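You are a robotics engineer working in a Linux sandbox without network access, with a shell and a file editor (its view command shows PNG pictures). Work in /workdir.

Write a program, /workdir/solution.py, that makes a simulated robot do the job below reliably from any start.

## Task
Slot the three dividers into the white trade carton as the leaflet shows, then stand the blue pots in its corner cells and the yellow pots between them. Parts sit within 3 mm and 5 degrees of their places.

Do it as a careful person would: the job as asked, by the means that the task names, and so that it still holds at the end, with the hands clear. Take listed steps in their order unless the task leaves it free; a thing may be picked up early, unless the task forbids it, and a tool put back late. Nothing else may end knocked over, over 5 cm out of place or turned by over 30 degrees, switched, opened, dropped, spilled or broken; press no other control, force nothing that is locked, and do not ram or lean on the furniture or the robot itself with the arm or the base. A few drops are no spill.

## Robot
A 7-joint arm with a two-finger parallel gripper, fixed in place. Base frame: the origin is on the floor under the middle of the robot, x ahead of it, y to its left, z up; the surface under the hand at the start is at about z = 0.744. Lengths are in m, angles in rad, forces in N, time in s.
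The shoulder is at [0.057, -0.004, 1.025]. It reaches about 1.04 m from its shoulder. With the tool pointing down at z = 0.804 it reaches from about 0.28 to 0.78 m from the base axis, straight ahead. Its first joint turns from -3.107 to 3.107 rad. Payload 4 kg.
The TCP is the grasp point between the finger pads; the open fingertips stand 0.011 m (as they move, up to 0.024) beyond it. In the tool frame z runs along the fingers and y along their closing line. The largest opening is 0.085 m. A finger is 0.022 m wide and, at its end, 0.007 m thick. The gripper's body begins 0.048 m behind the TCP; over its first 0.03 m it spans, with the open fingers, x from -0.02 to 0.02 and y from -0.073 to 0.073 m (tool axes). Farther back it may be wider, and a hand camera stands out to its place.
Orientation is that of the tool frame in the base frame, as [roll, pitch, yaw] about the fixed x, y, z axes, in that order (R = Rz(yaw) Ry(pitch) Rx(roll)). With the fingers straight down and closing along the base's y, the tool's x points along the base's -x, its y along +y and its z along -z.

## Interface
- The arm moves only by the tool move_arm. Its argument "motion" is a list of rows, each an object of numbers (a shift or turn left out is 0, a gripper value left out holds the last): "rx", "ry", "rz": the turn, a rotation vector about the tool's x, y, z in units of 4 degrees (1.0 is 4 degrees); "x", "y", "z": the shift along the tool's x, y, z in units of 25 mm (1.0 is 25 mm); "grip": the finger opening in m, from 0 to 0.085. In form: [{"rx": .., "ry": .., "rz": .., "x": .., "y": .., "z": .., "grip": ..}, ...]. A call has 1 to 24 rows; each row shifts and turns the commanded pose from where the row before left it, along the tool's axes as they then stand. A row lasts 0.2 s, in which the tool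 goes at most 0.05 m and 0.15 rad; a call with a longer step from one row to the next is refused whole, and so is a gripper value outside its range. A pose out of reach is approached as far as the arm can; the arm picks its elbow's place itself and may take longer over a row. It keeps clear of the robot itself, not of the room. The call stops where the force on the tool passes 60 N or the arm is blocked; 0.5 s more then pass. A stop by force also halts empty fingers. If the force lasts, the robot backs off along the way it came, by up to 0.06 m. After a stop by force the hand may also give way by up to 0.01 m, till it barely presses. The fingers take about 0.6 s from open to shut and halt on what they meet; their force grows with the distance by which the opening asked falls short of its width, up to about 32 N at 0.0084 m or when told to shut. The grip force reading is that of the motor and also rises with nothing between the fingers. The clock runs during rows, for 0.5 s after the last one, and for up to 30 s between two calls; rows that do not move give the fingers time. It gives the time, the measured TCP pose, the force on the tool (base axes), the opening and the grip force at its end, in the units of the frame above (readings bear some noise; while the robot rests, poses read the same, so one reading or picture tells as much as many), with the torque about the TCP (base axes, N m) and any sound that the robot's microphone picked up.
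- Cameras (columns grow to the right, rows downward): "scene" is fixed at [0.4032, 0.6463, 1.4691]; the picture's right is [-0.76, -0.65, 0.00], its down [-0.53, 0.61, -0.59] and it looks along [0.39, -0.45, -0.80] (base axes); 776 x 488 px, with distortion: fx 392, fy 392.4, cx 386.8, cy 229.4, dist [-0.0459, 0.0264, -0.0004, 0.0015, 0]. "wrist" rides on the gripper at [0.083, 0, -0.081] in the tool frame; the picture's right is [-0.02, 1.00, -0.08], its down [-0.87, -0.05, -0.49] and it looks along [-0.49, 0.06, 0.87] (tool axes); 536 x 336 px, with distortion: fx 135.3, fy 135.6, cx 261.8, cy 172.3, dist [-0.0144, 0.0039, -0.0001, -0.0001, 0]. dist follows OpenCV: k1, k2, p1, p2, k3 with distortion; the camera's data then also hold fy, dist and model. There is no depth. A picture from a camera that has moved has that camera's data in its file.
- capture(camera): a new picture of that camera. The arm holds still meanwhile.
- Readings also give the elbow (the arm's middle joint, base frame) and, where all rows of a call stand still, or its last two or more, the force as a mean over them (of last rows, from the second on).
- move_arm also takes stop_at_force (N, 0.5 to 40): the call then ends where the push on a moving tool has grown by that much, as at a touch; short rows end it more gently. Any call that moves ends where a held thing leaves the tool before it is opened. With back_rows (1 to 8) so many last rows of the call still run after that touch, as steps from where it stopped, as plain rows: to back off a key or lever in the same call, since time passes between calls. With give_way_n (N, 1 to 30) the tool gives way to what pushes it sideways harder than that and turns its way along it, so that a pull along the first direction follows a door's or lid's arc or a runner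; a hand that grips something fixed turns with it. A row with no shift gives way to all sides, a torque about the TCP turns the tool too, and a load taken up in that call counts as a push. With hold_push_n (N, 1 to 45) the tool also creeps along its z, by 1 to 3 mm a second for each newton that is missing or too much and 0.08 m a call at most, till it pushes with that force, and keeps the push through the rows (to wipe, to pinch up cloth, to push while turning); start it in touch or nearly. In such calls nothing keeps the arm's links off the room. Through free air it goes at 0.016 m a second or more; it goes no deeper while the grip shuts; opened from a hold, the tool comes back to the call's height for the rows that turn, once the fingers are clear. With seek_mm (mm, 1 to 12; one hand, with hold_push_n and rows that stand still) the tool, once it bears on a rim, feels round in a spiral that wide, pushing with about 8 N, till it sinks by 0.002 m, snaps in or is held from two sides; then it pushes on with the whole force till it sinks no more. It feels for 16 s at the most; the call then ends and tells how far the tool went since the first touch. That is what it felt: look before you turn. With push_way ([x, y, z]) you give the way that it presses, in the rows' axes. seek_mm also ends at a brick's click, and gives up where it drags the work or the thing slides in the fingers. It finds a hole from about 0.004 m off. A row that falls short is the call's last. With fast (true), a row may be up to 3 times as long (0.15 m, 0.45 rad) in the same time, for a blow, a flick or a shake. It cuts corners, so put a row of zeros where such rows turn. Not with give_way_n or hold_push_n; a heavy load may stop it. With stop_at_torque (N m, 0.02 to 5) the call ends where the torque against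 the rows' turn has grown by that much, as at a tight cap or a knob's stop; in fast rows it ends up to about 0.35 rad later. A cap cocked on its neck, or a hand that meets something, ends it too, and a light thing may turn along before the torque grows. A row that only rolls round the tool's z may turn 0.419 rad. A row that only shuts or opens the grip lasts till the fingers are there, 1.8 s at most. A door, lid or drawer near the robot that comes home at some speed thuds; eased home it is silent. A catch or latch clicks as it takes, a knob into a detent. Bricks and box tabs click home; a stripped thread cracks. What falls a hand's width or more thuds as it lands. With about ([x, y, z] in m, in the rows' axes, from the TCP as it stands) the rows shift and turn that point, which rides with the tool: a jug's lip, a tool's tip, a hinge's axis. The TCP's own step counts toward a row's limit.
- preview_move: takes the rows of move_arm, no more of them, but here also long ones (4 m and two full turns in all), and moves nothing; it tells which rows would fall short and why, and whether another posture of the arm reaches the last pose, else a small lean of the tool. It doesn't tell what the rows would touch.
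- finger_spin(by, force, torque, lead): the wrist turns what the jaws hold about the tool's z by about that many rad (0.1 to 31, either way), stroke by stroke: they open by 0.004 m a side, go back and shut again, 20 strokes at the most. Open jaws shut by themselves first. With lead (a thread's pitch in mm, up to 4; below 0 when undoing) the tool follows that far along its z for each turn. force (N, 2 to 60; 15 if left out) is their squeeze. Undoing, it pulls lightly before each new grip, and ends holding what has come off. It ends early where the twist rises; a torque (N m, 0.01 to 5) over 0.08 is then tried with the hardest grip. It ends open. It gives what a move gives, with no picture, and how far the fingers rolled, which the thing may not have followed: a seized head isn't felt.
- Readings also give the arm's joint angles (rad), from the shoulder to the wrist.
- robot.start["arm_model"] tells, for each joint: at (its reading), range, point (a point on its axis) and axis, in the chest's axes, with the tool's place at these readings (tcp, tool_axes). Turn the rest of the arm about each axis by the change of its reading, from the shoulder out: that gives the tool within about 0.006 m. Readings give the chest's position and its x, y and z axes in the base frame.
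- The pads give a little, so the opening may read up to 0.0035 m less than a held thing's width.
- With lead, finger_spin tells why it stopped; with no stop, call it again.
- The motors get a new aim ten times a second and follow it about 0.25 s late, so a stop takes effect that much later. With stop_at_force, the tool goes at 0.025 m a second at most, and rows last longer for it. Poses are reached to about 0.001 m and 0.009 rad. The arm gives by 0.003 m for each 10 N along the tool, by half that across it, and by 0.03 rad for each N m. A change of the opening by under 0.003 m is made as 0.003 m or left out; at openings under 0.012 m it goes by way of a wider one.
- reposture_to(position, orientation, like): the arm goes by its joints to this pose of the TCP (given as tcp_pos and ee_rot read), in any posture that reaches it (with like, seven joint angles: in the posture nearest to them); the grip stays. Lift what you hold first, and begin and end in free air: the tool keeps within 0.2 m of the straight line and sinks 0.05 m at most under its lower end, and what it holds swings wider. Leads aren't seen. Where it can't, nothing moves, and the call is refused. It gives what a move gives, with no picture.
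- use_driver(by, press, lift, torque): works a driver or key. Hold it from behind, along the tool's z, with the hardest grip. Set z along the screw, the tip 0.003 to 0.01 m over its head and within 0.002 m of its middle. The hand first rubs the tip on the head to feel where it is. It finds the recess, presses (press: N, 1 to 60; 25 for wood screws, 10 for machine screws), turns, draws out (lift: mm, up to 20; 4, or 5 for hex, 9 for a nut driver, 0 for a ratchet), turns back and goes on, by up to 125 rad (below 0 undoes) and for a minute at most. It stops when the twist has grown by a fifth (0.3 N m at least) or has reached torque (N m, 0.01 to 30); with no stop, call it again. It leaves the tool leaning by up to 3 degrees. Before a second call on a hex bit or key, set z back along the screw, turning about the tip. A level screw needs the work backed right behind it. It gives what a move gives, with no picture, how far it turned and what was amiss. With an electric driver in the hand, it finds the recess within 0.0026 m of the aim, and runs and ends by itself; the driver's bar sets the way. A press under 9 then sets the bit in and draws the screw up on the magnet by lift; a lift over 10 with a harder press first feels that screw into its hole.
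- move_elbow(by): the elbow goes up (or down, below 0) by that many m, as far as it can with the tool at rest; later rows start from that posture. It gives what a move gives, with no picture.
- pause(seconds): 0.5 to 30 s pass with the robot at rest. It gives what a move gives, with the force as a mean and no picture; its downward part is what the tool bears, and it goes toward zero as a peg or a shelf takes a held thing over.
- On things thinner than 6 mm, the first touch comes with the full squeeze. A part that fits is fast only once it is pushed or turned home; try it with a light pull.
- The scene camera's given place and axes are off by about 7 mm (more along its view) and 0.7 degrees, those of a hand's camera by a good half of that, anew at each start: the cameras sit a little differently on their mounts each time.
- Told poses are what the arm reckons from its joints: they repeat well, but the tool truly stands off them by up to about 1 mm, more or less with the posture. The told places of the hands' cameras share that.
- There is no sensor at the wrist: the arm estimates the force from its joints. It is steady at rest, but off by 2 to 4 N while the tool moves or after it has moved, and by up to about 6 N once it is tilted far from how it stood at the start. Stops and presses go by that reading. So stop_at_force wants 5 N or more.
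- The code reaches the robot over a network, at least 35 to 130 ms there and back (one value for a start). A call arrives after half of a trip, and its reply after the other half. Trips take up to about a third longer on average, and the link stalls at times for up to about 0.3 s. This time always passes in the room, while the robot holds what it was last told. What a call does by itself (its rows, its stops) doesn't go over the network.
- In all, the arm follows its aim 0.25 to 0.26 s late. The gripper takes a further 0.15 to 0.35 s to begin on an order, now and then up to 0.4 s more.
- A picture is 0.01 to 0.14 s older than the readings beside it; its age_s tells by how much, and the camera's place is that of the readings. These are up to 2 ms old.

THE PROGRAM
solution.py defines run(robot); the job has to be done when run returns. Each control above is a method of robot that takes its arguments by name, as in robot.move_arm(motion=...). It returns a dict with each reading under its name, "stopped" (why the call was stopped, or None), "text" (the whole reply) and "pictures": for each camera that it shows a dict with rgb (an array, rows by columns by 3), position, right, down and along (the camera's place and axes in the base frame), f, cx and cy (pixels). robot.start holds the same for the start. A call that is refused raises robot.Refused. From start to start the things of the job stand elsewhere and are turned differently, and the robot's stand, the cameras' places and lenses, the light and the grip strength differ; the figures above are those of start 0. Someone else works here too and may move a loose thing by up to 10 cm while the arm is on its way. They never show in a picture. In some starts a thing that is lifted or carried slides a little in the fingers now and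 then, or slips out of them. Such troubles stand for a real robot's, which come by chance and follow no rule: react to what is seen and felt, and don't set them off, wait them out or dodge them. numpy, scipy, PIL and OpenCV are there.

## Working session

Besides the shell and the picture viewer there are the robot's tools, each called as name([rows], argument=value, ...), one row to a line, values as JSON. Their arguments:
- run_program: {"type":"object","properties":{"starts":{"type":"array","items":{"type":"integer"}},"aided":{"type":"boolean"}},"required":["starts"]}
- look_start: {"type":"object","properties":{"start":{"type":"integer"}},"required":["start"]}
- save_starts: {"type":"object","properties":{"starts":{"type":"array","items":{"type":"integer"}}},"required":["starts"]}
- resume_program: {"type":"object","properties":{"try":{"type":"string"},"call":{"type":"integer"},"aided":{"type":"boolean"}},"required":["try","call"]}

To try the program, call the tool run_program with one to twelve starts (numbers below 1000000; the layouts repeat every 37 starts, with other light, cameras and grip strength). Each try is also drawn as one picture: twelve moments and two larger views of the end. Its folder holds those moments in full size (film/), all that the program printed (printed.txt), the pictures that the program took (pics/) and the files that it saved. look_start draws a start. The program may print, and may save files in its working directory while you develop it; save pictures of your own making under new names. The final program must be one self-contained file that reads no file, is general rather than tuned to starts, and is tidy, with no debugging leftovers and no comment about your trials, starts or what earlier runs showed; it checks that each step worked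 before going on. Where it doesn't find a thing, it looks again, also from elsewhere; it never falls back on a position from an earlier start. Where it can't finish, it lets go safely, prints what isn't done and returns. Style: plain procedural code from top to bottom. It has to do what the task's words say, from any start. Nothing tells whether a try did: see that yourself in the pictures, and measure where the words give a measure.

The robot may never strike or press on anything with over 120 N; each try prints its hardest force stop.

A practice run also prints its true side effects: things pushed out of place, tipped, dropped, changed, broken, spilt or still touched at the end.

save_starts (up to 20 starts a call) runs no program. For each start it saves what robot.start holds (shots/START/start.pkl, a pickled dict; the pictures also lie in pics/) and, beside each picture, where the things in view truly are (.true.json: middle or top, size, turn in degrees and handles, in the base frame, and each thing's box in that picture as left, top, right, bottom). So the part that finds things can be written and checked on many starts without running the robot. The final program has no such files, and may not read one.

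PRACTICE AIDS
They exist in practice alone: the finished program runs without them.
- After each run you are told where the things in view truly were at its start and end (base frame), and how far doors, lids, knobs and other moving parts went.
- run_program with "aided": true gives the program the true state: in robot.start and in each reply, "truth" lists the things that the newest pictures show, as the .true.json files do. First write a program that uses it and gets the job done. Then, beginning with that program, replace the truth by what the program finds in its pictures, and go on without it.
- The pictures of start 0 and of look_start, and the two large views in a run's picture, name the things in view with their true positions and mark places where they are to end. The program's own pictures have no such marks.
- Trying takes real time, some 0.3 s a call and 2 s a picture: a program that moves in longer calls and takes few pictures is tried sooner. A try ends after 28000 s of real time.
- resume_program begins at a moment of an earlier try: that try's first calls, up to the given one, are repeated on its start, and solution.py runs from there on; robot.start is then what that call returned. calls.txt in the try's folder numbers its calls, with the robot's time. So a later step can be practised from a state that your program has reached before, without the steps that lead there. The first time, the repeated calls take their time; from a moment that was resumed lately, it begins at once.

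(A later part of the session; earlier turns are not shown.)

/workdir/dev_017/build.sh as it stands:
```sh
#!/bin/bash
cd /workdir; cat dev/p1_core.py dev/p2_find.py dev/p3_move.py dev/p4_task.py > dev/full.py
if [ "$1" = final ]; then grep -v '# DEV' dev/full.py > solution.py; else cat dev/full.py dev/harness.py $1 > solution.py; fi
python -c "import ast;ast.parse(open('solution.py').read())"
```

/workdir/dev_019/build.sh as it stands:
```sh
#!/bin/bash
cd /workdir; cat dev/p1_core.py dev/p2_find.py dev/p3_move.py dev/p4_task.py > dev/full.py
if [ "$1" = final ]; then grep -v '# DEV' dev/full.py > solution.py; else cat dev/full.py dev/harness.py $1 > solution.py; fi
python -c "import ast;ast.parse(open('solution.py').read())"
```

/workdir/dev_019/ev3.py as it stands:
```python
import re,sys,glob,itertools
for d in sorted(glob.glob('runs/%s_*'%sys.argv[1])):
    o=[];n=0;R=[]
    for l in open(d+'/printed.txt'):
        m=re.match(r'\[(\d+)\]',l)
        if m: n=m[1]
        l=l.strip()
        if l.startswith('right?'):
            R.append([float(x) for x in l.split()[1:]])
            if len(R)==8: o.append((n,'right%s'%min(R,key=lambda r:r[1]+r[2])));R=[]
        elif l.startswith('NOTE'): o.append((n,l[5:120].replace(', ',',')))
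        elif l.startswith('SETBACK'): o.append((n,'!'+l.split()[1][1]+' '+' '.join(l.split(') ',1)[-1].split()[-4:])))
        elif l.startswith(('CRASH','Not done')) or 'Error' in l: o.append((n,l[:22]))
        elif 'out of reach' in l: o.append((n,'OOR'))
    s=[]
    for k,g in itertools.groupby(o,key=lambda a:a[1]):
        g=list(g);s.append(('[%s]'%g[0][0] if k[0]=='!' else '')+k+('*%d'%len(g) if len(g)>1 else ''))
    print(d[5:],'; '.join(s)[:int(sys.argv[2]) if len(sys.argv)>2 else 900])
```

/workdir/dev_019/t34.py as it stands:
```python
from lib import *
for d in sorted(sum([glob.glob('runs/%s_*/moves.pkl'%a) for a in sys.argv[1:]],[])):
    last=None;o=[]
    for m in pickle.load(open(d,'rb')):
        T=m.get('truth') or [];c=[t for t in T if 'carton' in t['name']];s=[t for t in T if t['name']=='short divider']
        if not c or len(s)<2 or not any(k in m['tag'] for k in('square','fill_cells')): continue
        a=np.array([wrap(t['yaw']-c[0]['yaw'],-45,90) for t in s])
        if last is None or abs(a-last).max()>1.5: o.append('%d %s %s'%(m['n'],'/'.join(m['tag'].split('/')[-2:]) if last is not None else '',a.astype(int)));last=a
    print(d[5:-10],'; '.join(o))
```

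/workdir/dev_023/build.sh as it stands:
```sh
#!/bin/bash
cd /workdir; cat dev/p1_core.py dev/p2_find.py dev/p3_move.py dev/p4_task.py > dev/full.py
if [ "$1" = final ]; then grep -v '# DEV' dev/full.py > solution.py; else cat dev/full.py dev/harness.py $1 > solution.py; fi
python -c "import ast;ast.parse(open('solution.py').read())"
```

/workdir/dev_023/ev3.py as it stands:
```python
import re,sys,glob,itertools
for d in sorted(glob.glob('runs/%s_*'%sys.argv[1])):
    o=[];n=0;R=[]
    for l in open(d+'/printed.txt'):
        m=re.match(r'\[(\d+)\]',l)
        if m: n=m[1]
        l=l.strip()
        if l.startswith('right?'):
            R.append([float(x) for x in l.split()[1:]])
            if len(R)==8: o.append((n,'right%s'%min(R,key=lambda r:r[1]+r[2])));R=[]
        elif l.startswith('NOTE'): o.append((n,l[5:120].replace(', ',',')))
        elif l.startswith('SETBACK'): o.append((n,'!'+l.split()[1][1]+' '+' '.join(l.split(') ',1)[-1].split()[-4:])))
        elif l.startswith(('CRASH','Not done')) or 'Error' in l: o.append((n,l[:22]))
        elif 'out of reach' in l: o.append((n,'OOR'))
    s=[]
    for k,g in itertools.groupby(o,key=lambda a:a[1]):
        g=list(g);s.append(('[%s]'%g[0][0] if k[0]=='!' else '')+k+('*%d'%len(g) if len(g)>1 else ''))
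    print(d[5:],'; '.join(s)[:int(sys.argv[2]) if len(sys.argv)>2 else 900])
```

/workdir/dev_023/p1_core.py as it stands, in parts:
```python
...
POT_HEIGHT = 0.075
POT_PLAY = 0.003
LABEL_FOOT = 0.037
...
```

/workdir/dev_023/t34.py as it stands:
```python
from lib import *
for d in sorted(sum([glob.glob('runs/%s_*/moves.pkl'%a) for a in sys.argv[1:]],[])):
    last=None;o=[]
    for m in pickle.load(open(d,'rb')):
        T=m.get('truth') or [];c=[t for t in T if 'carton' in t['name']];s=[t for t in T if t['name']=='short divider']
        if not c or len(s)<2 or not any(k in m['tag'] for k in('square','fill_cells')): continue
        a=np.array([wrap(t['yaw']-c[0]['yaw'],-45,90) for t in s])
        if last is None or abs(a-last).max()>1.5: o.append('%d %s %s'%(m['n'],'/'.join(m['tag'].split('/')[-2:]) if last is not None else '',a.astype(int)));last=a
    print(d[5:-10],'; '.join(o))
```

run_program(starts=[49,53,57,61,65,69], aided=true)

```text
start 49: the program ran to its end; ended at 1099 s after 564 calls; force stops 0; side effects: none; picture: runs/024_start49/film.png
truly, at the start (base frame, m): white trade carton middle [0.63, 0.055, 0.766], turned -138.0 degrees; long divider middle [0.654, 0.288, 0.77], turned 80.0 degrees; short divider middle [0.616, 0.295, 0.77], turned 80.0 degrees; short divider middle [0.577, 0.302, 0.77], turned 80.0 degrees; blue tab pot middle [0.42, -0.071, 0.779], turned -158.0 degrees; blue tab pot middle [0.485, -0.161, 0.779], turned 53.0 degrees; blue tab pot middle [0.47, -0.242, 0.779], turned 128.0 degrees; blue tab pot middle [0.397, -0.141, 0.779], turned -62.0 degrees; yellow sleeve pot middle [0.49, -0.099, 0.779], turned 64.0 degrees; yellow sleeve pot middle [0.39, -0.223, 0.779], turned -120.0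 degrees; grey pot tray middle [0.441, -0.157, 0.744], turned -103.0 degrees; trade pack leaflet middle [0.811, -0.121, 0.87], turned -103.0 degrees; green knob middle [0.307, -0.357, 0.755], turned 77.0 degrees; divider block middle [0.616, 0.295, 0.747], turned -100.0 degrees
truly, at the end (base frame, m): white trade carton middle [0.632, 0.066, 0.766], turned -137.0 degrees; long divider middle [0.632, 0.066, 0.767], turned 43.0 degrees; short divider middle [0.613, 0.049, 0.767], turned 134.0 degrees; short divider middle [0.652, 0.084, 0.767], turned 137.0 degrees; blue tab pot middle [0.688, 0.082, 0.779], turned -120.0 degrees; blue tab pot middle [0.577, 0.049, 0.779], turned 137.0 degrees; blue tab pot middle [0.612, 0.012, 0.779], turned 77.0 degrees; blue tab pot middle [0.653, 0.121, 0.779], turned -104.0 degrees; yellow sleeve pot middle [0.649, 0.046, 0.779], turned 80.0 degrees; yellow sleeve pot middle [0.616, 0.085, 0.779], turned -152.0 degrees; divider block middle [0.617, 0.294, 0.747], turned -99.0 degrees; grey pot tray middle [0.441, -0.157, 0.744], turned -103.0 degrees; trade pack leaflet middle [0.811, -0.121, 0.87], turned -103.0 degrees

start 53: the program ran to its end; ended at 735 s after 456 calls; force stops 0; side effects: none; picture: runs/024_start53/film.png
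truly, at the start (base frame, m): white trade carton middle [0.542, 0.077, 0.773], turned -91.0 degrees; long divider middle [0.561, 0.266, 0.778], turned 65.0 degrees; short divider middle [0.528, 0.282, 0.778], turned 65.0 degrees; short divider middle [0.494, 0.298, 0.778], turned 65.0 degrees; blue tab pot middle [0.551, -0.083, 0.786], turned -159.0 degrees; blue tab pot middle [0.588, -0.175, 0.786], turned -50.0 degrees; blue tab pot middle [0.529, -0.242, 0.786], turned -146.0 degrees; blue tab pot middle [0.51, -0.151, 0.786], turned -133.0 degrees; yellow sleeve pot middle [0.603, -0.119, 0.786], turned 68.0 degrees; yellow sleeve pot middle [0.479, -0.207, 0.786], turned -127.0 degrees; divider block middle [0.528, 0.282, 0.755], turned -115.0 degrees; trade pack leaflet middle [0.799, -0.078, 0.879], turned -100.0 degrees; grey pot tray middle [0.541, -0.16, 0.753], turned -120.0 degrees
truly, at the end (base frame, m): white trade carton middle [0.537, 0.071, 0.773], turned -91.0 degrees; long divider middle [0.538, 0.071, 0.774], turned 89.0 degrees; short divider middle [0.537, 0.046, 0.774], turned 0.0 degrees; short divider middle [0.538, 0.096, 0.774], turned -2.0 degrees; blue tab pot middle [0.512, 0.023, 0.786], turned -166.0 degrees; blue tab pot middle [0.514, 0.122, 0.786], turned -56.0 degrees; blue tab pot middle [0.561, 0.022, 0.786], turned -107.0 degrees; blue tab pot middle [0.563, 0.12, 0.786], turned -138.0 degrees; yellow sleeve pot middle [0.561, 0.07, 0.786], turned 75.0 degrees; yellow sleeve pot middle [0.512, 0.072, 0.786], turned -94.0 degrees; divider block middle [0.528, 0.282, 0.755], turned -115.0 degrees; trade pack leaflet middle [0.799, -0.078, 0.879], turned -100.0 degrees; grey pot tray middle [0.541, -0.16, 0.753], turned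 -120.0 degrees

start 57: the program ran to its end; ended at 1776 s after 687 calls; force stops 0; side effects: tc pot3 on the floor; picture: runs/024_start57/film.png
truly, at the start (base frame, m): white trade carton middle [0.557, 0.234, 0.759], turned -96.0 degrees; long divider middle [0.393, 0.375, 0.764], turned 116.0 degrees; short divider middle [0.358, 0.358, 0.764], turned 116.0 degrees; short divider middle [0.324, 0.341, 0.764], turned 116.0 degrees; blue tab pot middle [0.446, 0.044, 0.773], turned -13.0 degrees; blue tab pot middle [0.525, -0.012, 0.773], turned -40.0 degrees; blue tab pot middle [0.534, -0.101, 0.773], turned 42.0 degrees; blue tab pot middle [0.43, -0.028, 0.773], turned -81.0 degrees; yellow sleeve pot middle [0.502, 0.058, 0.773], turned -33.0 degrees; yellow sleeve pot middle [0.457, -0.112, 0.773], turned 151.0 degrees; divider block middle [0.358, 0.358, 0.741], turned -64.0 degrees; new heater bar middle [0.424, 0.653, 0.751], turned -71.0 degrees; spares board middle [0.415, 0.68, 0.74], turned -71.0 degrees; new cover middle [0.406, 0.707, 0.748], turned -71.0 degrees
truly, at the end (base frame, m): white trade carton middle [0.553, 0.242, 0.759], turned -96.0 degrees; long divider middle [0.554, 0.243, 0.76], turned 84.0 degrees; short divider middle [0.551, 0.218, 0.76], turned 174.0 degrees; short divider middle [0.556, 0.269, 0.76], turned 171.0 degrees; blue tab pot middle [0.523, 0.194, 0.773], turned -43.0 degrees; blue tab pot middle [0.584, 0.291, 0.773], turned -127.0 degrees; blue tab pot middle [0.573, 0.189, 0.773], turned 31.0 degrees; yellow sleeve pot middle [0.529, 0.245, 0.773], turned -179.0 degrees; yellow sleeve pot middle [0.578, 0.24, 0.773], turned 141.0 degrees; grey pot tray middle [0.48, -0.025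, 0.738], turned -82.0 degrees; trade pack leaflet middle [0.797, 0.175, 0.864], turned -75.0 degrees; divider block middle [0.358, 0.359, 0.741], turned -64.0 degrees

start 61: the program ran to its end; ended at 1226 s after 620 calls; force stops 0; side effects: none; picture: runs/024_start61/film.png
truly, at the start (base frame, m): white trade carton middle [0.639, 0.181, 0.767], turned 110.0 degrees; long divider middle [0.632, 0.4, 0.772], turned 69.0 degrees; short divider middle [0.597, 0.414, 0.772], turned 69.0 degrees; short divider middle [0.562, 0.427, 0.772], turned 69.0 degrees; blue tab pot middle [0.515, -0.038, 0.781], turned 70.0 degrees; blue tab pot middle [0.612, -0.086, 0.781], turned -3.0 degrees; blue tab pot middle [0.636, -0.136, 0.781], turned -33.0 degrees; blue tab pot middle [0.539, -0.104, 0.781], turned 100.0 degrees; yellow sleeve pot middle [0.57, -0.002, 0.781], turned -138.0 degrees; yellow sleeve pot middle [0.562, -0.161, 0.781], turned 20.0 degrees; grey pot tray middle [0.573, -0.087, 0.747], turned -72.0 degrees
truly, at the end (base frame, m): white trade carton middle [0.633, 0.179, 0.767], turned 110.0 degrees; long divider middle [0.633, 0.179, 0.768], turned 110.0 degrees; short divider middle [0.642, 0.155, 0.768], turned 20.0 degrees; short divider middle [0.625, 0.203, 0.768], turned 20.0 degrees; blue tab pot middle [0.627, 0.124, 0.78], turned 104.0 degrees; blue tab pot middle [0.592, 0.216, 0.78], turned -24.0 degrees; blue tab pot middle [0.639, 0.234, 0.78], turned -48.0 degrees; blue tab pot middle [0.673, 0.141, 0.78], turned 105.0 degrees; yellow sleeve pot middle [0.609, 0.17, 0.78], turned -69.0 degrees; yellow sleeve pot middle [0.657, 0.188, 0.78], turned 16.0 degrees; grey pot tray middle [0.566,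 -0.089, 0.747], turned -72.0 degrees; trade pack leaflet middle [0.872, 0.069, 0.873], turned -88.0 degrees; divider block middle [0.597, 0.414, 0.749], turned -111.0 degrees
truly, parts that move: bag sealer arm turns from 0 (shut) to 108 (open) degrees: 108 at the start, 108 to 108 on the way, 108 at the end

start 65: the program ran to its end; ended at 1151 s after 588 calls; force stops 0; side effects: none; picture: runs/024_start65/film.png
truly, at the start (base frame, m): white trade carton middle [0.592, 0.011, 0.775], turned -164.0 degrees; long divider middle [0.68, 0.193, 0.78], turned 72.0 degrees; short divider middle [0.645, 0.204, 0.78], turned 72.0 degrees; short divider middle [0.609, 0.215, 0.78], turned 72.0 degrees; blue tab pot middle [0.481, -0.115, 0.788], turned -70.0 degrees; blue tab pot middle [0.536, -0.21, 0.788], turned 124.0 degrees; blue tab pot middle [0.512, -0.284, 0.788], turned 47.0 degrees; blue tab pot middle [0.455, -0.187, 0.788], turned 9.0 degrees; yellow sleeve pot middle [0.552, -0.142, 0.788], turned 64.0 degrees; yellow sleeve pot middle [0.43, -0.273, 0.788], turned -56.0 degrees; divider block middle [0.645, 0.204, 0.758], turned -108.0 degrees; grey pot tray middle [0.503, -0.204, 0.755], turned -107.0 degrees; trade pack leaflet middle [0.821, -0.167, 0.881], turned -104.0 degrees; new heater bar middle [0.687, 0.372, 0.77], turned -80.0 degrees; spares board middle [0.682, 0.403, 0.758], turned -80.0 degrees
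truly, at the end (base frame, m): white trade carton middle [0.593, 0.016, 0.775], turned -164.0 degrees; long divider middle [0.593, 0.015, 0.776], turned 16.0 degrees; short divider middle [0.569, 0.008, 0.776], turned 108.0 degrees; short divider middle [0.616, 0.022, 0.776], turned 104.0 degrees; blue tab pot middle [0.552, -0.021, 0.788], turned -60.0 degrees; blue tab pot middle [0.539, 0.025, 0.788], turned 138.0 degrees; blue tab pot middle [0.647, 0.006, 0.788], turned -41.0 degrees; blue tab pot middle [0.633, 0.053, 0.788], turned -27.0 degrees; yellow sleeve pot middle [0.599, -0.007, 0.788], turned 89.0 degrees; yellow sleeve pot middle [0.586, 0.039, 0.788], turned -26.0 degrees; divider block middle [0.644, 0.204, 0.758], turned -108.0 degrees; new heater bar middle [0.687, 0.372, 0.77], turned -80.0 degrees; spares board middle [0.682, 0.403, 0.758], turned -80.0 degrees; grey pot tray middle [0.503, -0.204, 0.755], turned -107.0 degrees

start 69: the program ran to its end; ended at 1384 s after 629 calls; force stops 0; side effects: none; picture: runs/024_start69/film.png
truly, at the start (base frame, m): white trade carton middle [0.64, -0.084, 0.761], turned 148.0 degrees; long divider middle [0.662, 0.124, 0.765], turned -112.0 degrees; short divider middle [0.628, 0.138, 0.765], turned 67.0 degrees; short divider middle [0.594, 0.152, 0.765], turned 67.0 degrees; blue tab pot middle [0.515, -0.199, 0.774], turned 22.0 degrees; blue tab pot middle [0.536, -0.307, 0.774], turned -140.0 degrees; blue tab pot middle [0.49, -0.368, 0.774], turned 105.0 degrees; blue tab pot middle [0.473, -0.255, 0.774], turned -102.0 degrees; yellow sleeve pot middle [0.6, -0.243, 0.774], turned -108.0 degrees; yellow sleeve pot middle [0.448, -0.332, 0.774], turned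 159.0 degrees; divider block middle [0.628, 0.138, 0.743], turned -113.0 degrees; grey pot tray middle [0.513, -0.289, 0.74], turned -127.0 degrees
truly, at the end (base frame, m): white trade carton middle [0.642, -0.09, 0.761], turned 148.0 degrees; long divider middle [0.642, -0.09, 0.761], turned -32.0 degrees; short divider middle [0.663, -0.103, 0.761], turned 58.0 degrees; short divider middle [0.621, -0.077, 0.761], turned 60.0 degrees; blue tab pot middle [0.671, -0.137, 0.774], turned -5.0 degrees; blue tab pot middle [0.613, -0.043, 0.774], turned -56.0 degrees; blue tab pot middle [0.697, -0.096, 0.774], turned 98.0 degrees; blue tab pot middle [0.589, -0.085, 0.774], turned 57.0 degrees; yellow sleeve pot middle [0.629, -0.112, 0.774], turned -38.0 degrees; yellow sleeve pot middle [0.655, -0.07, 0.774], turned 173.0 degrees; divider block middle [0.628, 0.138, 0.743], turned -113.0 degrees; new heater bar middle [0.682, 0.35, 0.755], turned -95.0 degrees; spares board middle [0.685, 0.381, 0.743], turned -95.0 degrees; new cover middle [0.688, 0.412, 0.751], turned -95.0 degrees
```

```bash
cd /workdir; python dev/ev.py 024 | grep ^024; python dev/ev3.py 024 900; python dev/t34.py 024
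```

```text
024_start49 9: l0.0 s0.7/1d s1.0/4d b0.5 b0.9 b0.5 b0.9 y1.2 y1.7 ['1099.2']
024_start53 9: l1.0 s0.5/1d s0.7/-1d b1.1 b1.5 b0.8 b0.5 y0.9 y0.7 ['734.5']
024_start57 8: l1.4 s1.5/0d s1.7/-3d b0.7 b1.0 b0.4 y1.4 y0.8 ['1775.7']
024_start61 9: l0.0 s0.8/0d s0.8/0d b0.4 b1.4 b0.4 b0.4 y0.8 y0.8 ['1225.9']
024_start65 9: l1.0 s1.3/2d s0.9/-2d b0.6 b1.1 b0.1 b0.4 y0.9 y0.6 ['1151.2']
024_start69 9: l0.0 s0.2/0d s0.2/2d b0.5 b0.5 b0.9 b1.6 y1.2 y0.8 ['1383.7']
024_start49 [169]!1 not in the fingers; [256]!3 not in the fingers; fallen 0.8; err [-0.4 -0.7 -2.5]; right (60,0.016,20,8.2,1.0); [305]!3 pot has fallen over; [356]!4 not in the fingers; fallen 0.88; err [-0.4 -0.5 -1.5]; right (75,0.016,20,7.7,1.5); [390]!4 pot has fallen over; [525]!9 middle of its cell
024_start53 [169]!1 not in the fingers; [241]!3 not in the fingers; [296]!4 not in the fingers; [431]!9 middle of its cell
024_start57 [176]!1 not in the fingers; [255]!3 not in the fingers; [321]!4 not in the fingers; fallen 0.86; err [ 0.   0.2 -1.3]; right (-45,0.016,20,0.6,0.6); [363]!4 pot has fallen over; fallen 0.97; err [-0.4  0.3 -0.7]; right (75,0.016,20,0.1,1.5); [432]!5 pot has fallen over; [515]!6 not to be seen*5; CRASH Traceback (most ; if len(seen) > 5 and l; RuntimeError: stuck
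024_start61 [169]!1 not in the fingers; [248]!3 not in the fingers; [300]!4 not in the fingers; fallen 0.88; err [ 1.   0.6 -1. ]; right (60,0.016,20,0.3,1.0); [381]!5 pot has fallen over; fallen 0.82; err [-0.1 -0.2 -2. ]; right (75,0.016,20,0.4,1.5); [438]!6 pot has fallen over; [488]!6 go into its cell
024_start65 [169]!1 not in the fingers; [185]!1 not stay in place; [255]!3 not in the fingers; [314]!4 not in the fingers; fallen 0.95; err [ 0.7 -0.3 -1.1]; right (-90,0.016,180,0.0,0.0); [343]!4 pot has fallen over; fallen 0.87; err [-0.9 -0.2 -1.4]; right (45,0.016,20,0.4,0.6); [411]!5 pot has fallen over; [436]!5 not in the fingers; fallen 0.88; err [-0.1 -0.3 -1.7]; right (60,0.016,20,0.3,1.0); [493]!6 pot has fallen over
024_start69 [169]!1 not in the fingers; [245]!3 not in the fingers; [297]!4 not in the fingers; fallen 0.92; err [-0.7 -0.2 -1.4]; right (-45,0.016,20,0.6,0.6); [326]!4 pot has fallen over; fallen 0.83; err [-0.5  0.3 -2. ]; right (135,0.038,180,0.6,0.6); [402]!5 pot has fallen over; fallen 0.89; err [-0.3  0.9 -1.2]; right (75,0.016,20,0.1,1.5); [424]!5 pot has fallen over; fallen 0.86; err [-0.8  0.1 -2. ]; right (-105,0.016,180,0.1,0.1); [511]!6 pot has fallen over; fallen 0.92; err [-0.6  0.2 -1.9]; right (75,0.016,20,0.1,1.5); [533]!6 pot has fallen over
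024_start49 142  [0 0]; 264 take_pot/move [11  0]; 298 take_hold/set_grip [9 8]; 419 set_pot_down/move [6 8]; 421 set_pot_down/move [4 8]; 447 set_pot_down/move [4 5]
024_start53 142  [0 0]
024_start57 149  [ 0 -1]; 263 take_pot/move [ 0 -3]
024_start61 142  [0 0]; 256 take_pot/move [ -2 -14]; 508 centre_pot/move [ -3 -12]; 509 centre_pot/move [-3 -3]; 527 centre_pot/move [ 1 -3]
024_start65 142  [-1  2]; 263 take_pot/move [6 2]; 289 hover/move [ 5 -3]
024_start69 142  [0 0]
```

```bash
cd /workdir; sed -i 's/^POT_PLAY = 0.003$/POT_PLAY = 0.0033/' dev/p1_core.py; dev/build.sh final; python - <<'E'
import ast,re
s=open('solution.py').read();t=ast.parse(s)
names=[n.name for n in t.body if isinstance(n,(ast.FunctionDef,ast.ClassDef))]+[x.id for n in t.body if isinstance(n,ast.Assign) for x in n.targets]
print([n for n in names if len(re.findall(r'\b%s\b'%n,s))<2])
for f in ast.walk(t):
    if isinstance(f,ast.FunctionDef):
        st={n.id for n in ast.walk(f) if isinstance(n,ast.Name) and isinstance(n.ctx,ast.Store)}|{a.arg for a in f.args.args}
        ld={n.id for n in ast.walk(f) if isinstance(n,ast.Name) and isinstance(n.ctx,ast.Load)}
        if st-ld-{'_'}: print(f.name,st-ld)
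L=s.split('\n');print(len(L),[sum(len(l)>k for l in L) for k in (120,130,140)])
for i,l in enumerate(L,1):
    if len(l)>132: print(i,l.strip())
print([l for l in L if 'print' in l or '#' in l and '----' not in l])
E
```

```text
['run']
1431 [70, 31, 4]
159 groove = box_edges((-length / 2, middle - GROOVE_WIDTH / 2, GROOVE_FLOOR), (length / 2, middle + GROOVE_WIDTH / 2, BLOCK[2]))
209 pad = box_edges(*np.sort([(-0.011, side * opening / 2, tip - 0.03), (0.011, side * (opening / 2 + 0.0063), tip)], axis=0), step=0.0015)
279 shapes = {other: gripper_shape(view["opening"]) if other == "gripper" else shape_of(other, backs[other][:3, 3]) for other in parts}
289 widths = np.stack([np.sum((project(view, apply(pose, edges[:, :3] - edges[:, n:n + 3] * edges[:, w, None])) - pixels) * normal, 1)
316 before, middle, after, strength, rise = (a[np.arange(len(best)), best] for a in (before, middle, after, peaks, change[:, 4:-4, 0]))
389 moved = {name: pose @ frame(values[name][:3], values[name][3:]) if name in spreads else pose for name, pose in poses.items()}
424 covered = hidden(gripper_shape(view["opening"])["boxes"], job.mount[:3, 3], apply(np.linalg.inv(view["tool"]), points.reshape(-1, 3)))
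529 return np.mean(np.concatenate([[0]] + [abs(np.diff(colour.mean(2), axis=0))[shown[1:] & shown[:-1]] for colour, shown in patches]))
586 points = [(BODY_RADIUS * np.sin(a), BODY_RADIUS * np.cos(a), height) for a in np.linspace(-0.7, 0.7, 7) for height in heights]
613 result = refine(job, views, {**others, WHOLE_POT: end_for_end(job, guess)}, {WHOLE_POT: [0.004, 0.004, 0.002, 0, 0, 0]}, (4, 3, 2))
698 gaps += [gap(boxes, apply(np.linalg.inv(tool) @ pose, shape["edges"][:, :3])), gap(shape["boxes"], apply(np.linalg.inv(pose), corners))]
778 job.reading = job.robot.reposture_to(position=HOME, orientation=[np.pi, 0, np.pi], like=[-0.25, 0.55, -0.9, 1.35, 0.4, 1.4, 2.5])
994 choices.append((10 * (strain(held @ raised(grip, 0.05)) + later) + abs(pitch) / 4 + 2 * abs(roll) - 0.1 * twist, held, grip))
1050 guesses = [leaned(pose, flip + lean, DIVIDER_HEIGHT / 2 * job.scale) for flip in (0, np.pi) for lean in np.linspace(-0.3, 0.3, 5)]
1051 results = [refine(job, views, {**scenery(job), index: guess}, {index: TUMBLE}, (4, 3, 2, 2)) for guess in guesses if guess[2, 2] > -0.7]
1062 for yaw, roll, pitch, along, depth in itertools.product((0, np.pi), range(-60, 61, 15), (0, -16, 16), alongs, (0.022, 0.016, 0.009)):
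1105 tools = [backed(frame(apply(flat, (along, -CARD / 2, height / 2))) @ hand(heading(flat[:3, 0]) + yaw, pitch), fingertip(opening))
1229 gaps = [np.linalg.norm(np.maximum(abs(apply(np.linalg.inv(held), other[:3, 3])[:2]) - [0.013, 0.042], 0)) for other in others]
1232 choices.append((10 * (strain(held @ raised(grip, 0.05)) + later) + crowding + abs(pitch) / 4 + abs(twist + 2) / 2, held, grip))
1292 lying = [leaned(standing(*raised(place, POT_RADIUS)[:3, 3], bearing(place[:3, 3]) + yaw), np.pi / 2) @ frame(-UP * POT_HEIGHT / 2)
1311 views = job.close_views + (look_closely(job, middle, 4) if over_carton(job, pose) else look_across(job, middle, bearing(middle) + np.pi / 2))
1318 others.update({("on the tray", k): other for k, (_, other) in enumerate(pots) if np.linalg.norm((other - pose)[:3, 3]) > 0.02})
['# A shape holds solid boxes, which hide what is behind them, and sample points on its edges.', '# An edge row is: point, tangent, the normals of its two faces, the widths of those faces, and its polarity:', '# 1 where what lies beyond the edge is less blue than the part, -1 where it is bluer, 0 where that is not known.', '            # The body tells a pot from the lids that are printed on the leaflet.', '        # It leans on its twin, which is taken in its stead.', '        # The fingertips meet the long divider before a short one is home, so that one is let go early.', '            print(f"Not done: {title}: {trouble}.")', '                print(f"Not begun: {\', \'.join(title for title, _, _ in steps[number:])}.")']
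```

```bash
cd /workdir/dev; for n in 1 2 3 4; do awk -v n=$n 'length>120 && !/# DEV/ {print n":"NR":"$0}' p${n}_*.py; done
```

```text
1:50:CAMERA_AND_WRIST = np.array([[(0.02, -0.035, -0.13), (0.11, 0.035, -0.06)], [(-0.048, -0.048, -0.36), (0.048, 0.048, -0.08)]])
1:159:        groove = box_edges((-length / 2, middle - GROOVE_WIDTH / 2, GROOVE_FLOOR), (length / 2, middle + GROOVE_WIDTH / 2, BLOCK[2]))
1:174:                                   (middle + SLOT_WIDTH / 2, CARD / 2, DIVIDER_HEIGHT * (0.5 + 0.45 * way))], axis=0), step=0.002)
1:189:    for side, drop in itertools.product((-1, 1) if graze > 0.5 else (), np.arange(0.002, 0.072 if whole else 0.018, 0.003)):
1:209:        pad = box_edges(*np.sort([(-0.011, side * opening / 2, tip - 0.03), (0.011, side * (opening / 2 + 0.0063), tip)], axis=0), step=0.0015)
1:215:SHAPES = {"carton": carton_shape(), "block": block_shape(), 0: divider_shape(0), 1: divider_shape(1), 2: divider_shape(2)}
1:279:    shapes = {other: gripper_shape(view["opening"]) if other == "gripper" else shape_of(other, backs[other][:3, 3]) for other in parts}
1:289:    widths = np.stack([np.sum((project(view, apply(pose, edges[:, :3] - edges[:, n:n + 3] * edges[:, w, None])) - pixels) * normal, 1)
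1:305:    """Looks along each normal for the picture's edge; gives its offset in pixels, its strength and its rise in brightness."""
1:316:    before, middle, after, strength, rise = (a[np.arange(len(best)), best] for a in (before, middle, after, peaks, change[:, 4:-4, 0]))
1:340:        return np.concatenate([np.sum((project(views[k], apply(parts[k][name], m["points"])) - m["found"]) * m["normal"], 1)
1:356:        trust = TRUST * np.concatenate([m["weight"] * np.where(m["crease"], 0.4, 1) * np.clip(m["strength"] / 15, 0, 1) ** 2
1:370:        tally[name].append((model["weight"] @ ((abs(model["error"]) < 0.8) & (model["strength"] > 5)), model["weight"].sum()))
2:13:        moved = {name: pose @ frame(values[name][:3], values[name][3:]) if name in spreads else pose for name, pose in poses.items()}
2:14:        return SimpleNamespace(poses=moved, mount=frame(gauge[:3]) @ job.mount @ frame(turn=gauge[3:6]), scale=job.scale + gauge[6])
2:20:        parts = {name: (from_tool if name == job.held else from_base) @ scaled(pose, now.scale) for name, pose in now.poses.items()}
2:48:    covered = hidden(gripper_shape(view["opening"])["boxes"], job.mount[:3, 3], apply(np.linalg.inv(view["tool"]), points.reshape(-1, 3)))
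2:53:    """For each of 18 directions, how clearly (0 to 100) the views show an edge across it near each point of the grid."""
2:70:    """Edge maps of the square round a place, made on demand for each height; edges that earlier views show are left out."""
2:84:    """Scores and poses of the best matches of a part's edges with the maps; a stance is a pose over a point of the table."""
2:126:        result = refine(job, views, packed(job, pose), {"carton": [0.005, 0.005, 0.0005 if job.gauged else 0.01, 0, 0, 0.05]})
2:142:            result = refine(job, views, stocked(job, views, pose), {"block": [0.005, 0.005, 0.0005, 0, 0, 0.05]}, (4, 3, 2, 2))
2:155:        return np.mean(np.concatenate([[0]] + [abs(np.diff(colour.mean(2), axis=0))[shown[1:] & shown[:-1]] for colour, shown in patches]))
2:163:    """The pose of a divider that has left the fingers: where it last stood, or where the views show new edges of its shape."""
2:169:        stances = [leaned(frame(UP * lift, (0, pitch, 0)), lean) @ frame(-UP * DIVIDER_HEIGHT / 2) for pitch in (0, -0.12, 0.12)]
2:215:        points = [(BODY_RADIUS * np.sin(a), BODY_RADIUS * np.cos(a), height) for a in np.linspace(-0.7, 0.7, 7) for height in heights]
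2:226:        stances = [raised(leaned(np.eye(4), lean), floor + POT_RADIUS) @ frame(-UP * POT_HEIGHT / 2) for lean in np.radians(leans)]
2:227:        for _, guess in search(job, scan(job, views, *area), outline[outline[:, 1] > -0.001][::2], turns(180, stances), 30, 0.004):
2:233:                    if result.shares[WHOLE_POT] > 0.63 and likeness(found, colour) > 0.55 and room_round(job, found, others) > 0:
2:241:    for _, guess in search(job, scan(job, views, around, radius), pot_shape(UP)["edges"][::2], [frame(UP * TRAY_FLOOR / 2)], 12):
2:243:            result = refine(job, views, {**others, WHOLE_POT: end_for_end(job, guess)}, {WHOLE_POT: [0.004, 0.004, 0.002, 0, 0, 0]}, (4, 3, 2))
2:257:    return min(gap(shape_of(name)["boxes"], apply(np.linalg.inv(scaled(pose, job.scale)), axis)) for name, pose in others.items())
3:35:    """0 for a pose that is within reach and clear of the last joint's stop; about 1 more for each mm or degree beyond."""
3:48:        gaps += [gap(boxes, apply(np.linalg.inv(tool) @ pose, shape["edges"][:, :3])), gap(shape["boxes"], apply(np.linalg.inv(pose), corners))]
3:128:    job.reading = job.robot.reposture_to(position=HOME, orientation=[np.pi, 0, np.pi], like=[-0.25, 0.55, -0.9, 1.35, 0.4, 1.4, 2.5])
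3:153:    """A view of a place at the height of the carton's rim; twist is the hand's yaw from the arm's bearing, in degrees."""
3:161:    job.close_views = [look_at(job, place, -30 - 20 * sweep, 0.24, roll=0.15), look_at(job, place, -120 - 20 * sweep, 0.22)]
3:182:        move_freely(job, frame((*spot, job.table + 0.3)) @ hand(ahead - 0.3, -0.25), grip=WIDE_OPEN if job.held is None else None)
3:205:    """Finds the carton and looks at it from all round, for the table's height, the kit's scale and the camera's mount."""
3:212:        results.append(refine(job, views, {"carton": carton}, {"carton": [0.01, 0.01, 0.01, 0, 0, 0.1]}, (10, 7, 4, 3, 2, 2)))
3:222:    """Notes where the carton, and what else is named in spreads, is now; gives the shares of their edges that were found."""
3:228:        result = settle(job, views, packed(job, result.poses["carton"]), {"carton": [0.001, 0.001, 0, 0, 0, 0.01], **spreads})
4:48:    """A view of the held part well over its place; a divider is shifted so that its end shows against the white floor."""
4:62:    track_carton(job, [look_in(job, name)], {name: [0.0007, 0.0003, 0.0025, 0.003, 0.003, 0.004]} if name in range(3) else {})
4:103:    """The divider's pose once the fingers hold it, and the tool's pose on it: upright, unless only a slant reaches it."""
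4:107:        grip = backed(frame(UP * (DIVIDER_HEIGHT * job.scale - PINCH_DEPTHS[index])) @ hand(0, np.radians(pitch)), PINCH)
4:112:            choices.append((10 * (strain(held @ raised(grip, 0.05)) + later) + abs(pitch) / 4 + 2 * abs(roll) - 0.1 * twist, held, grip))
4:118:    block = seek(job, "the divider block", functools.partial(find_block, job), job.stock["block"][:3, 3] if job.stock else None)
4:124:    job.stock = refine(job, views, job.stock, {index: GROOVE_PLAY for index in range(3) if index in job.stock}, (4, 3, 2, 2)).poses
4:170:    guesses = [leaned(pose, flip + lean, DIVIDER_HEIGHT / 2 * job.scale) for flip in (0, np.pi) for lean in np.linspace(-0.3, 0.3, 5)]
4:171:    results = [refine(job, views, {**scenery(job), index: guess}, {index: TUMBLE}, (4, 3, 2, 2)) for guess in guesses if guess[2, 2] > -0.7]
4:180:    """The best way to straddle a divider's top edge and swing it up about its foot: held pose, grip, opening and path; or None."""
4:183:    for yaw, roll, pitch, along, depth in itertools.product((0, np.pi), range(-60, 61, 15), (0, -16, 16), alongs, (0.022, 0.016, 0.009)):
4:194:            cost = trouble + 10 * swing ** 2 + abs(roll) / 8 + abs(pitch) / 8 + 8 * abs(along) / alongs[-1] - 600 * depth
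4:204:    points = np.vstack([apply(scaled(other, job.scale), shape_of(name)["edges"][:, :3]) for name, other in others.items()])
4:210:    tool = min((reachable(backed(spot @ hand(heading(pose[:3, 0]) + yaw), fingertip(0))) for yaw in (0, np.pi)), key=strain)
4:222:        return min((pose for _, pose in find_pots(job, views, around, radius)), key=lambda pose: pose[:2, 3].sum(), default=None)
4:227:    tools = [backed(frame(apply(flat, (along, -CARD / 2, height / 2))) @ hand(heading(flat[:3, 0]) + yaw, pitch), fingertip(opening))
4:228:             for along in GRIP_PLACES * LENGTHS[index] * job.scale for pitch in (0, -0.15, 0.15, -0.3, 0.3) for yaw in (0, np.pi)]
4:355:            gaps = [np.linalg.norm(np.maximum(abs(apply(np.linalg.inv(held), other[:3, 3])[:2]) - [0.013, 0.042], 0)) for other in others]
4:358:            choices.append((10 * (strain(held @ raised(grip, 0.05)) + later) + crowding + abs(pitch) / 4 + abs(twist + 2) / 2, held, grip))
4:363:    """Colour and pose of the pot to take next: one that has dropped on the carton comes first, one that lies on the bench last."""
4:374:            not over_carton(job, pot[1]), pot[1][2, 2] < 0.99, wanted.index(pot[0]), np.linalg.norm(pot[1][:2, 3] - around[:2])))
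4:392:    travel(job, backed(held @ grip, 0.045), grip=2 * POT_RADIUS * job.scale + (0.008 if over_carton(job, pose) else 0.016))
4:419:    lying = [leaned(standing(*raised(place, POT_RADIUS)[:3, 3], bearing(place[:3, 3]) + yaw), np.pi / 2) @ frame(-UP * POT_HEIGHT / 2)
4:427:                leaving, left = best_turn([stance for stance in stances if room_round(job, stance, others) > 0.03][:3], grip, step)
4:440:    views = job.close_views + (look_closely(job, middle, 4) if over_carton(job, pose) else look_across(job, middle, bearing(middle) + np.pi / 2))
4:448:        others.update({("on the tray", k): other for k, (_, other) in enumerate(pots) if np.linalg.norm((other - pose)[:3, 3]) > 0.02})
4:519:    off_middle = [cell for cell, offset in offsets.items() if np.linalg.norm(offset[:2, 3]) > (0.0021 if job.trouble else 0.0016)]
4:550:    steps += [(f"the {name} divider", slot_divider, (index,)) for index, name in enumerate(("long", "first short", "second short"))]
```

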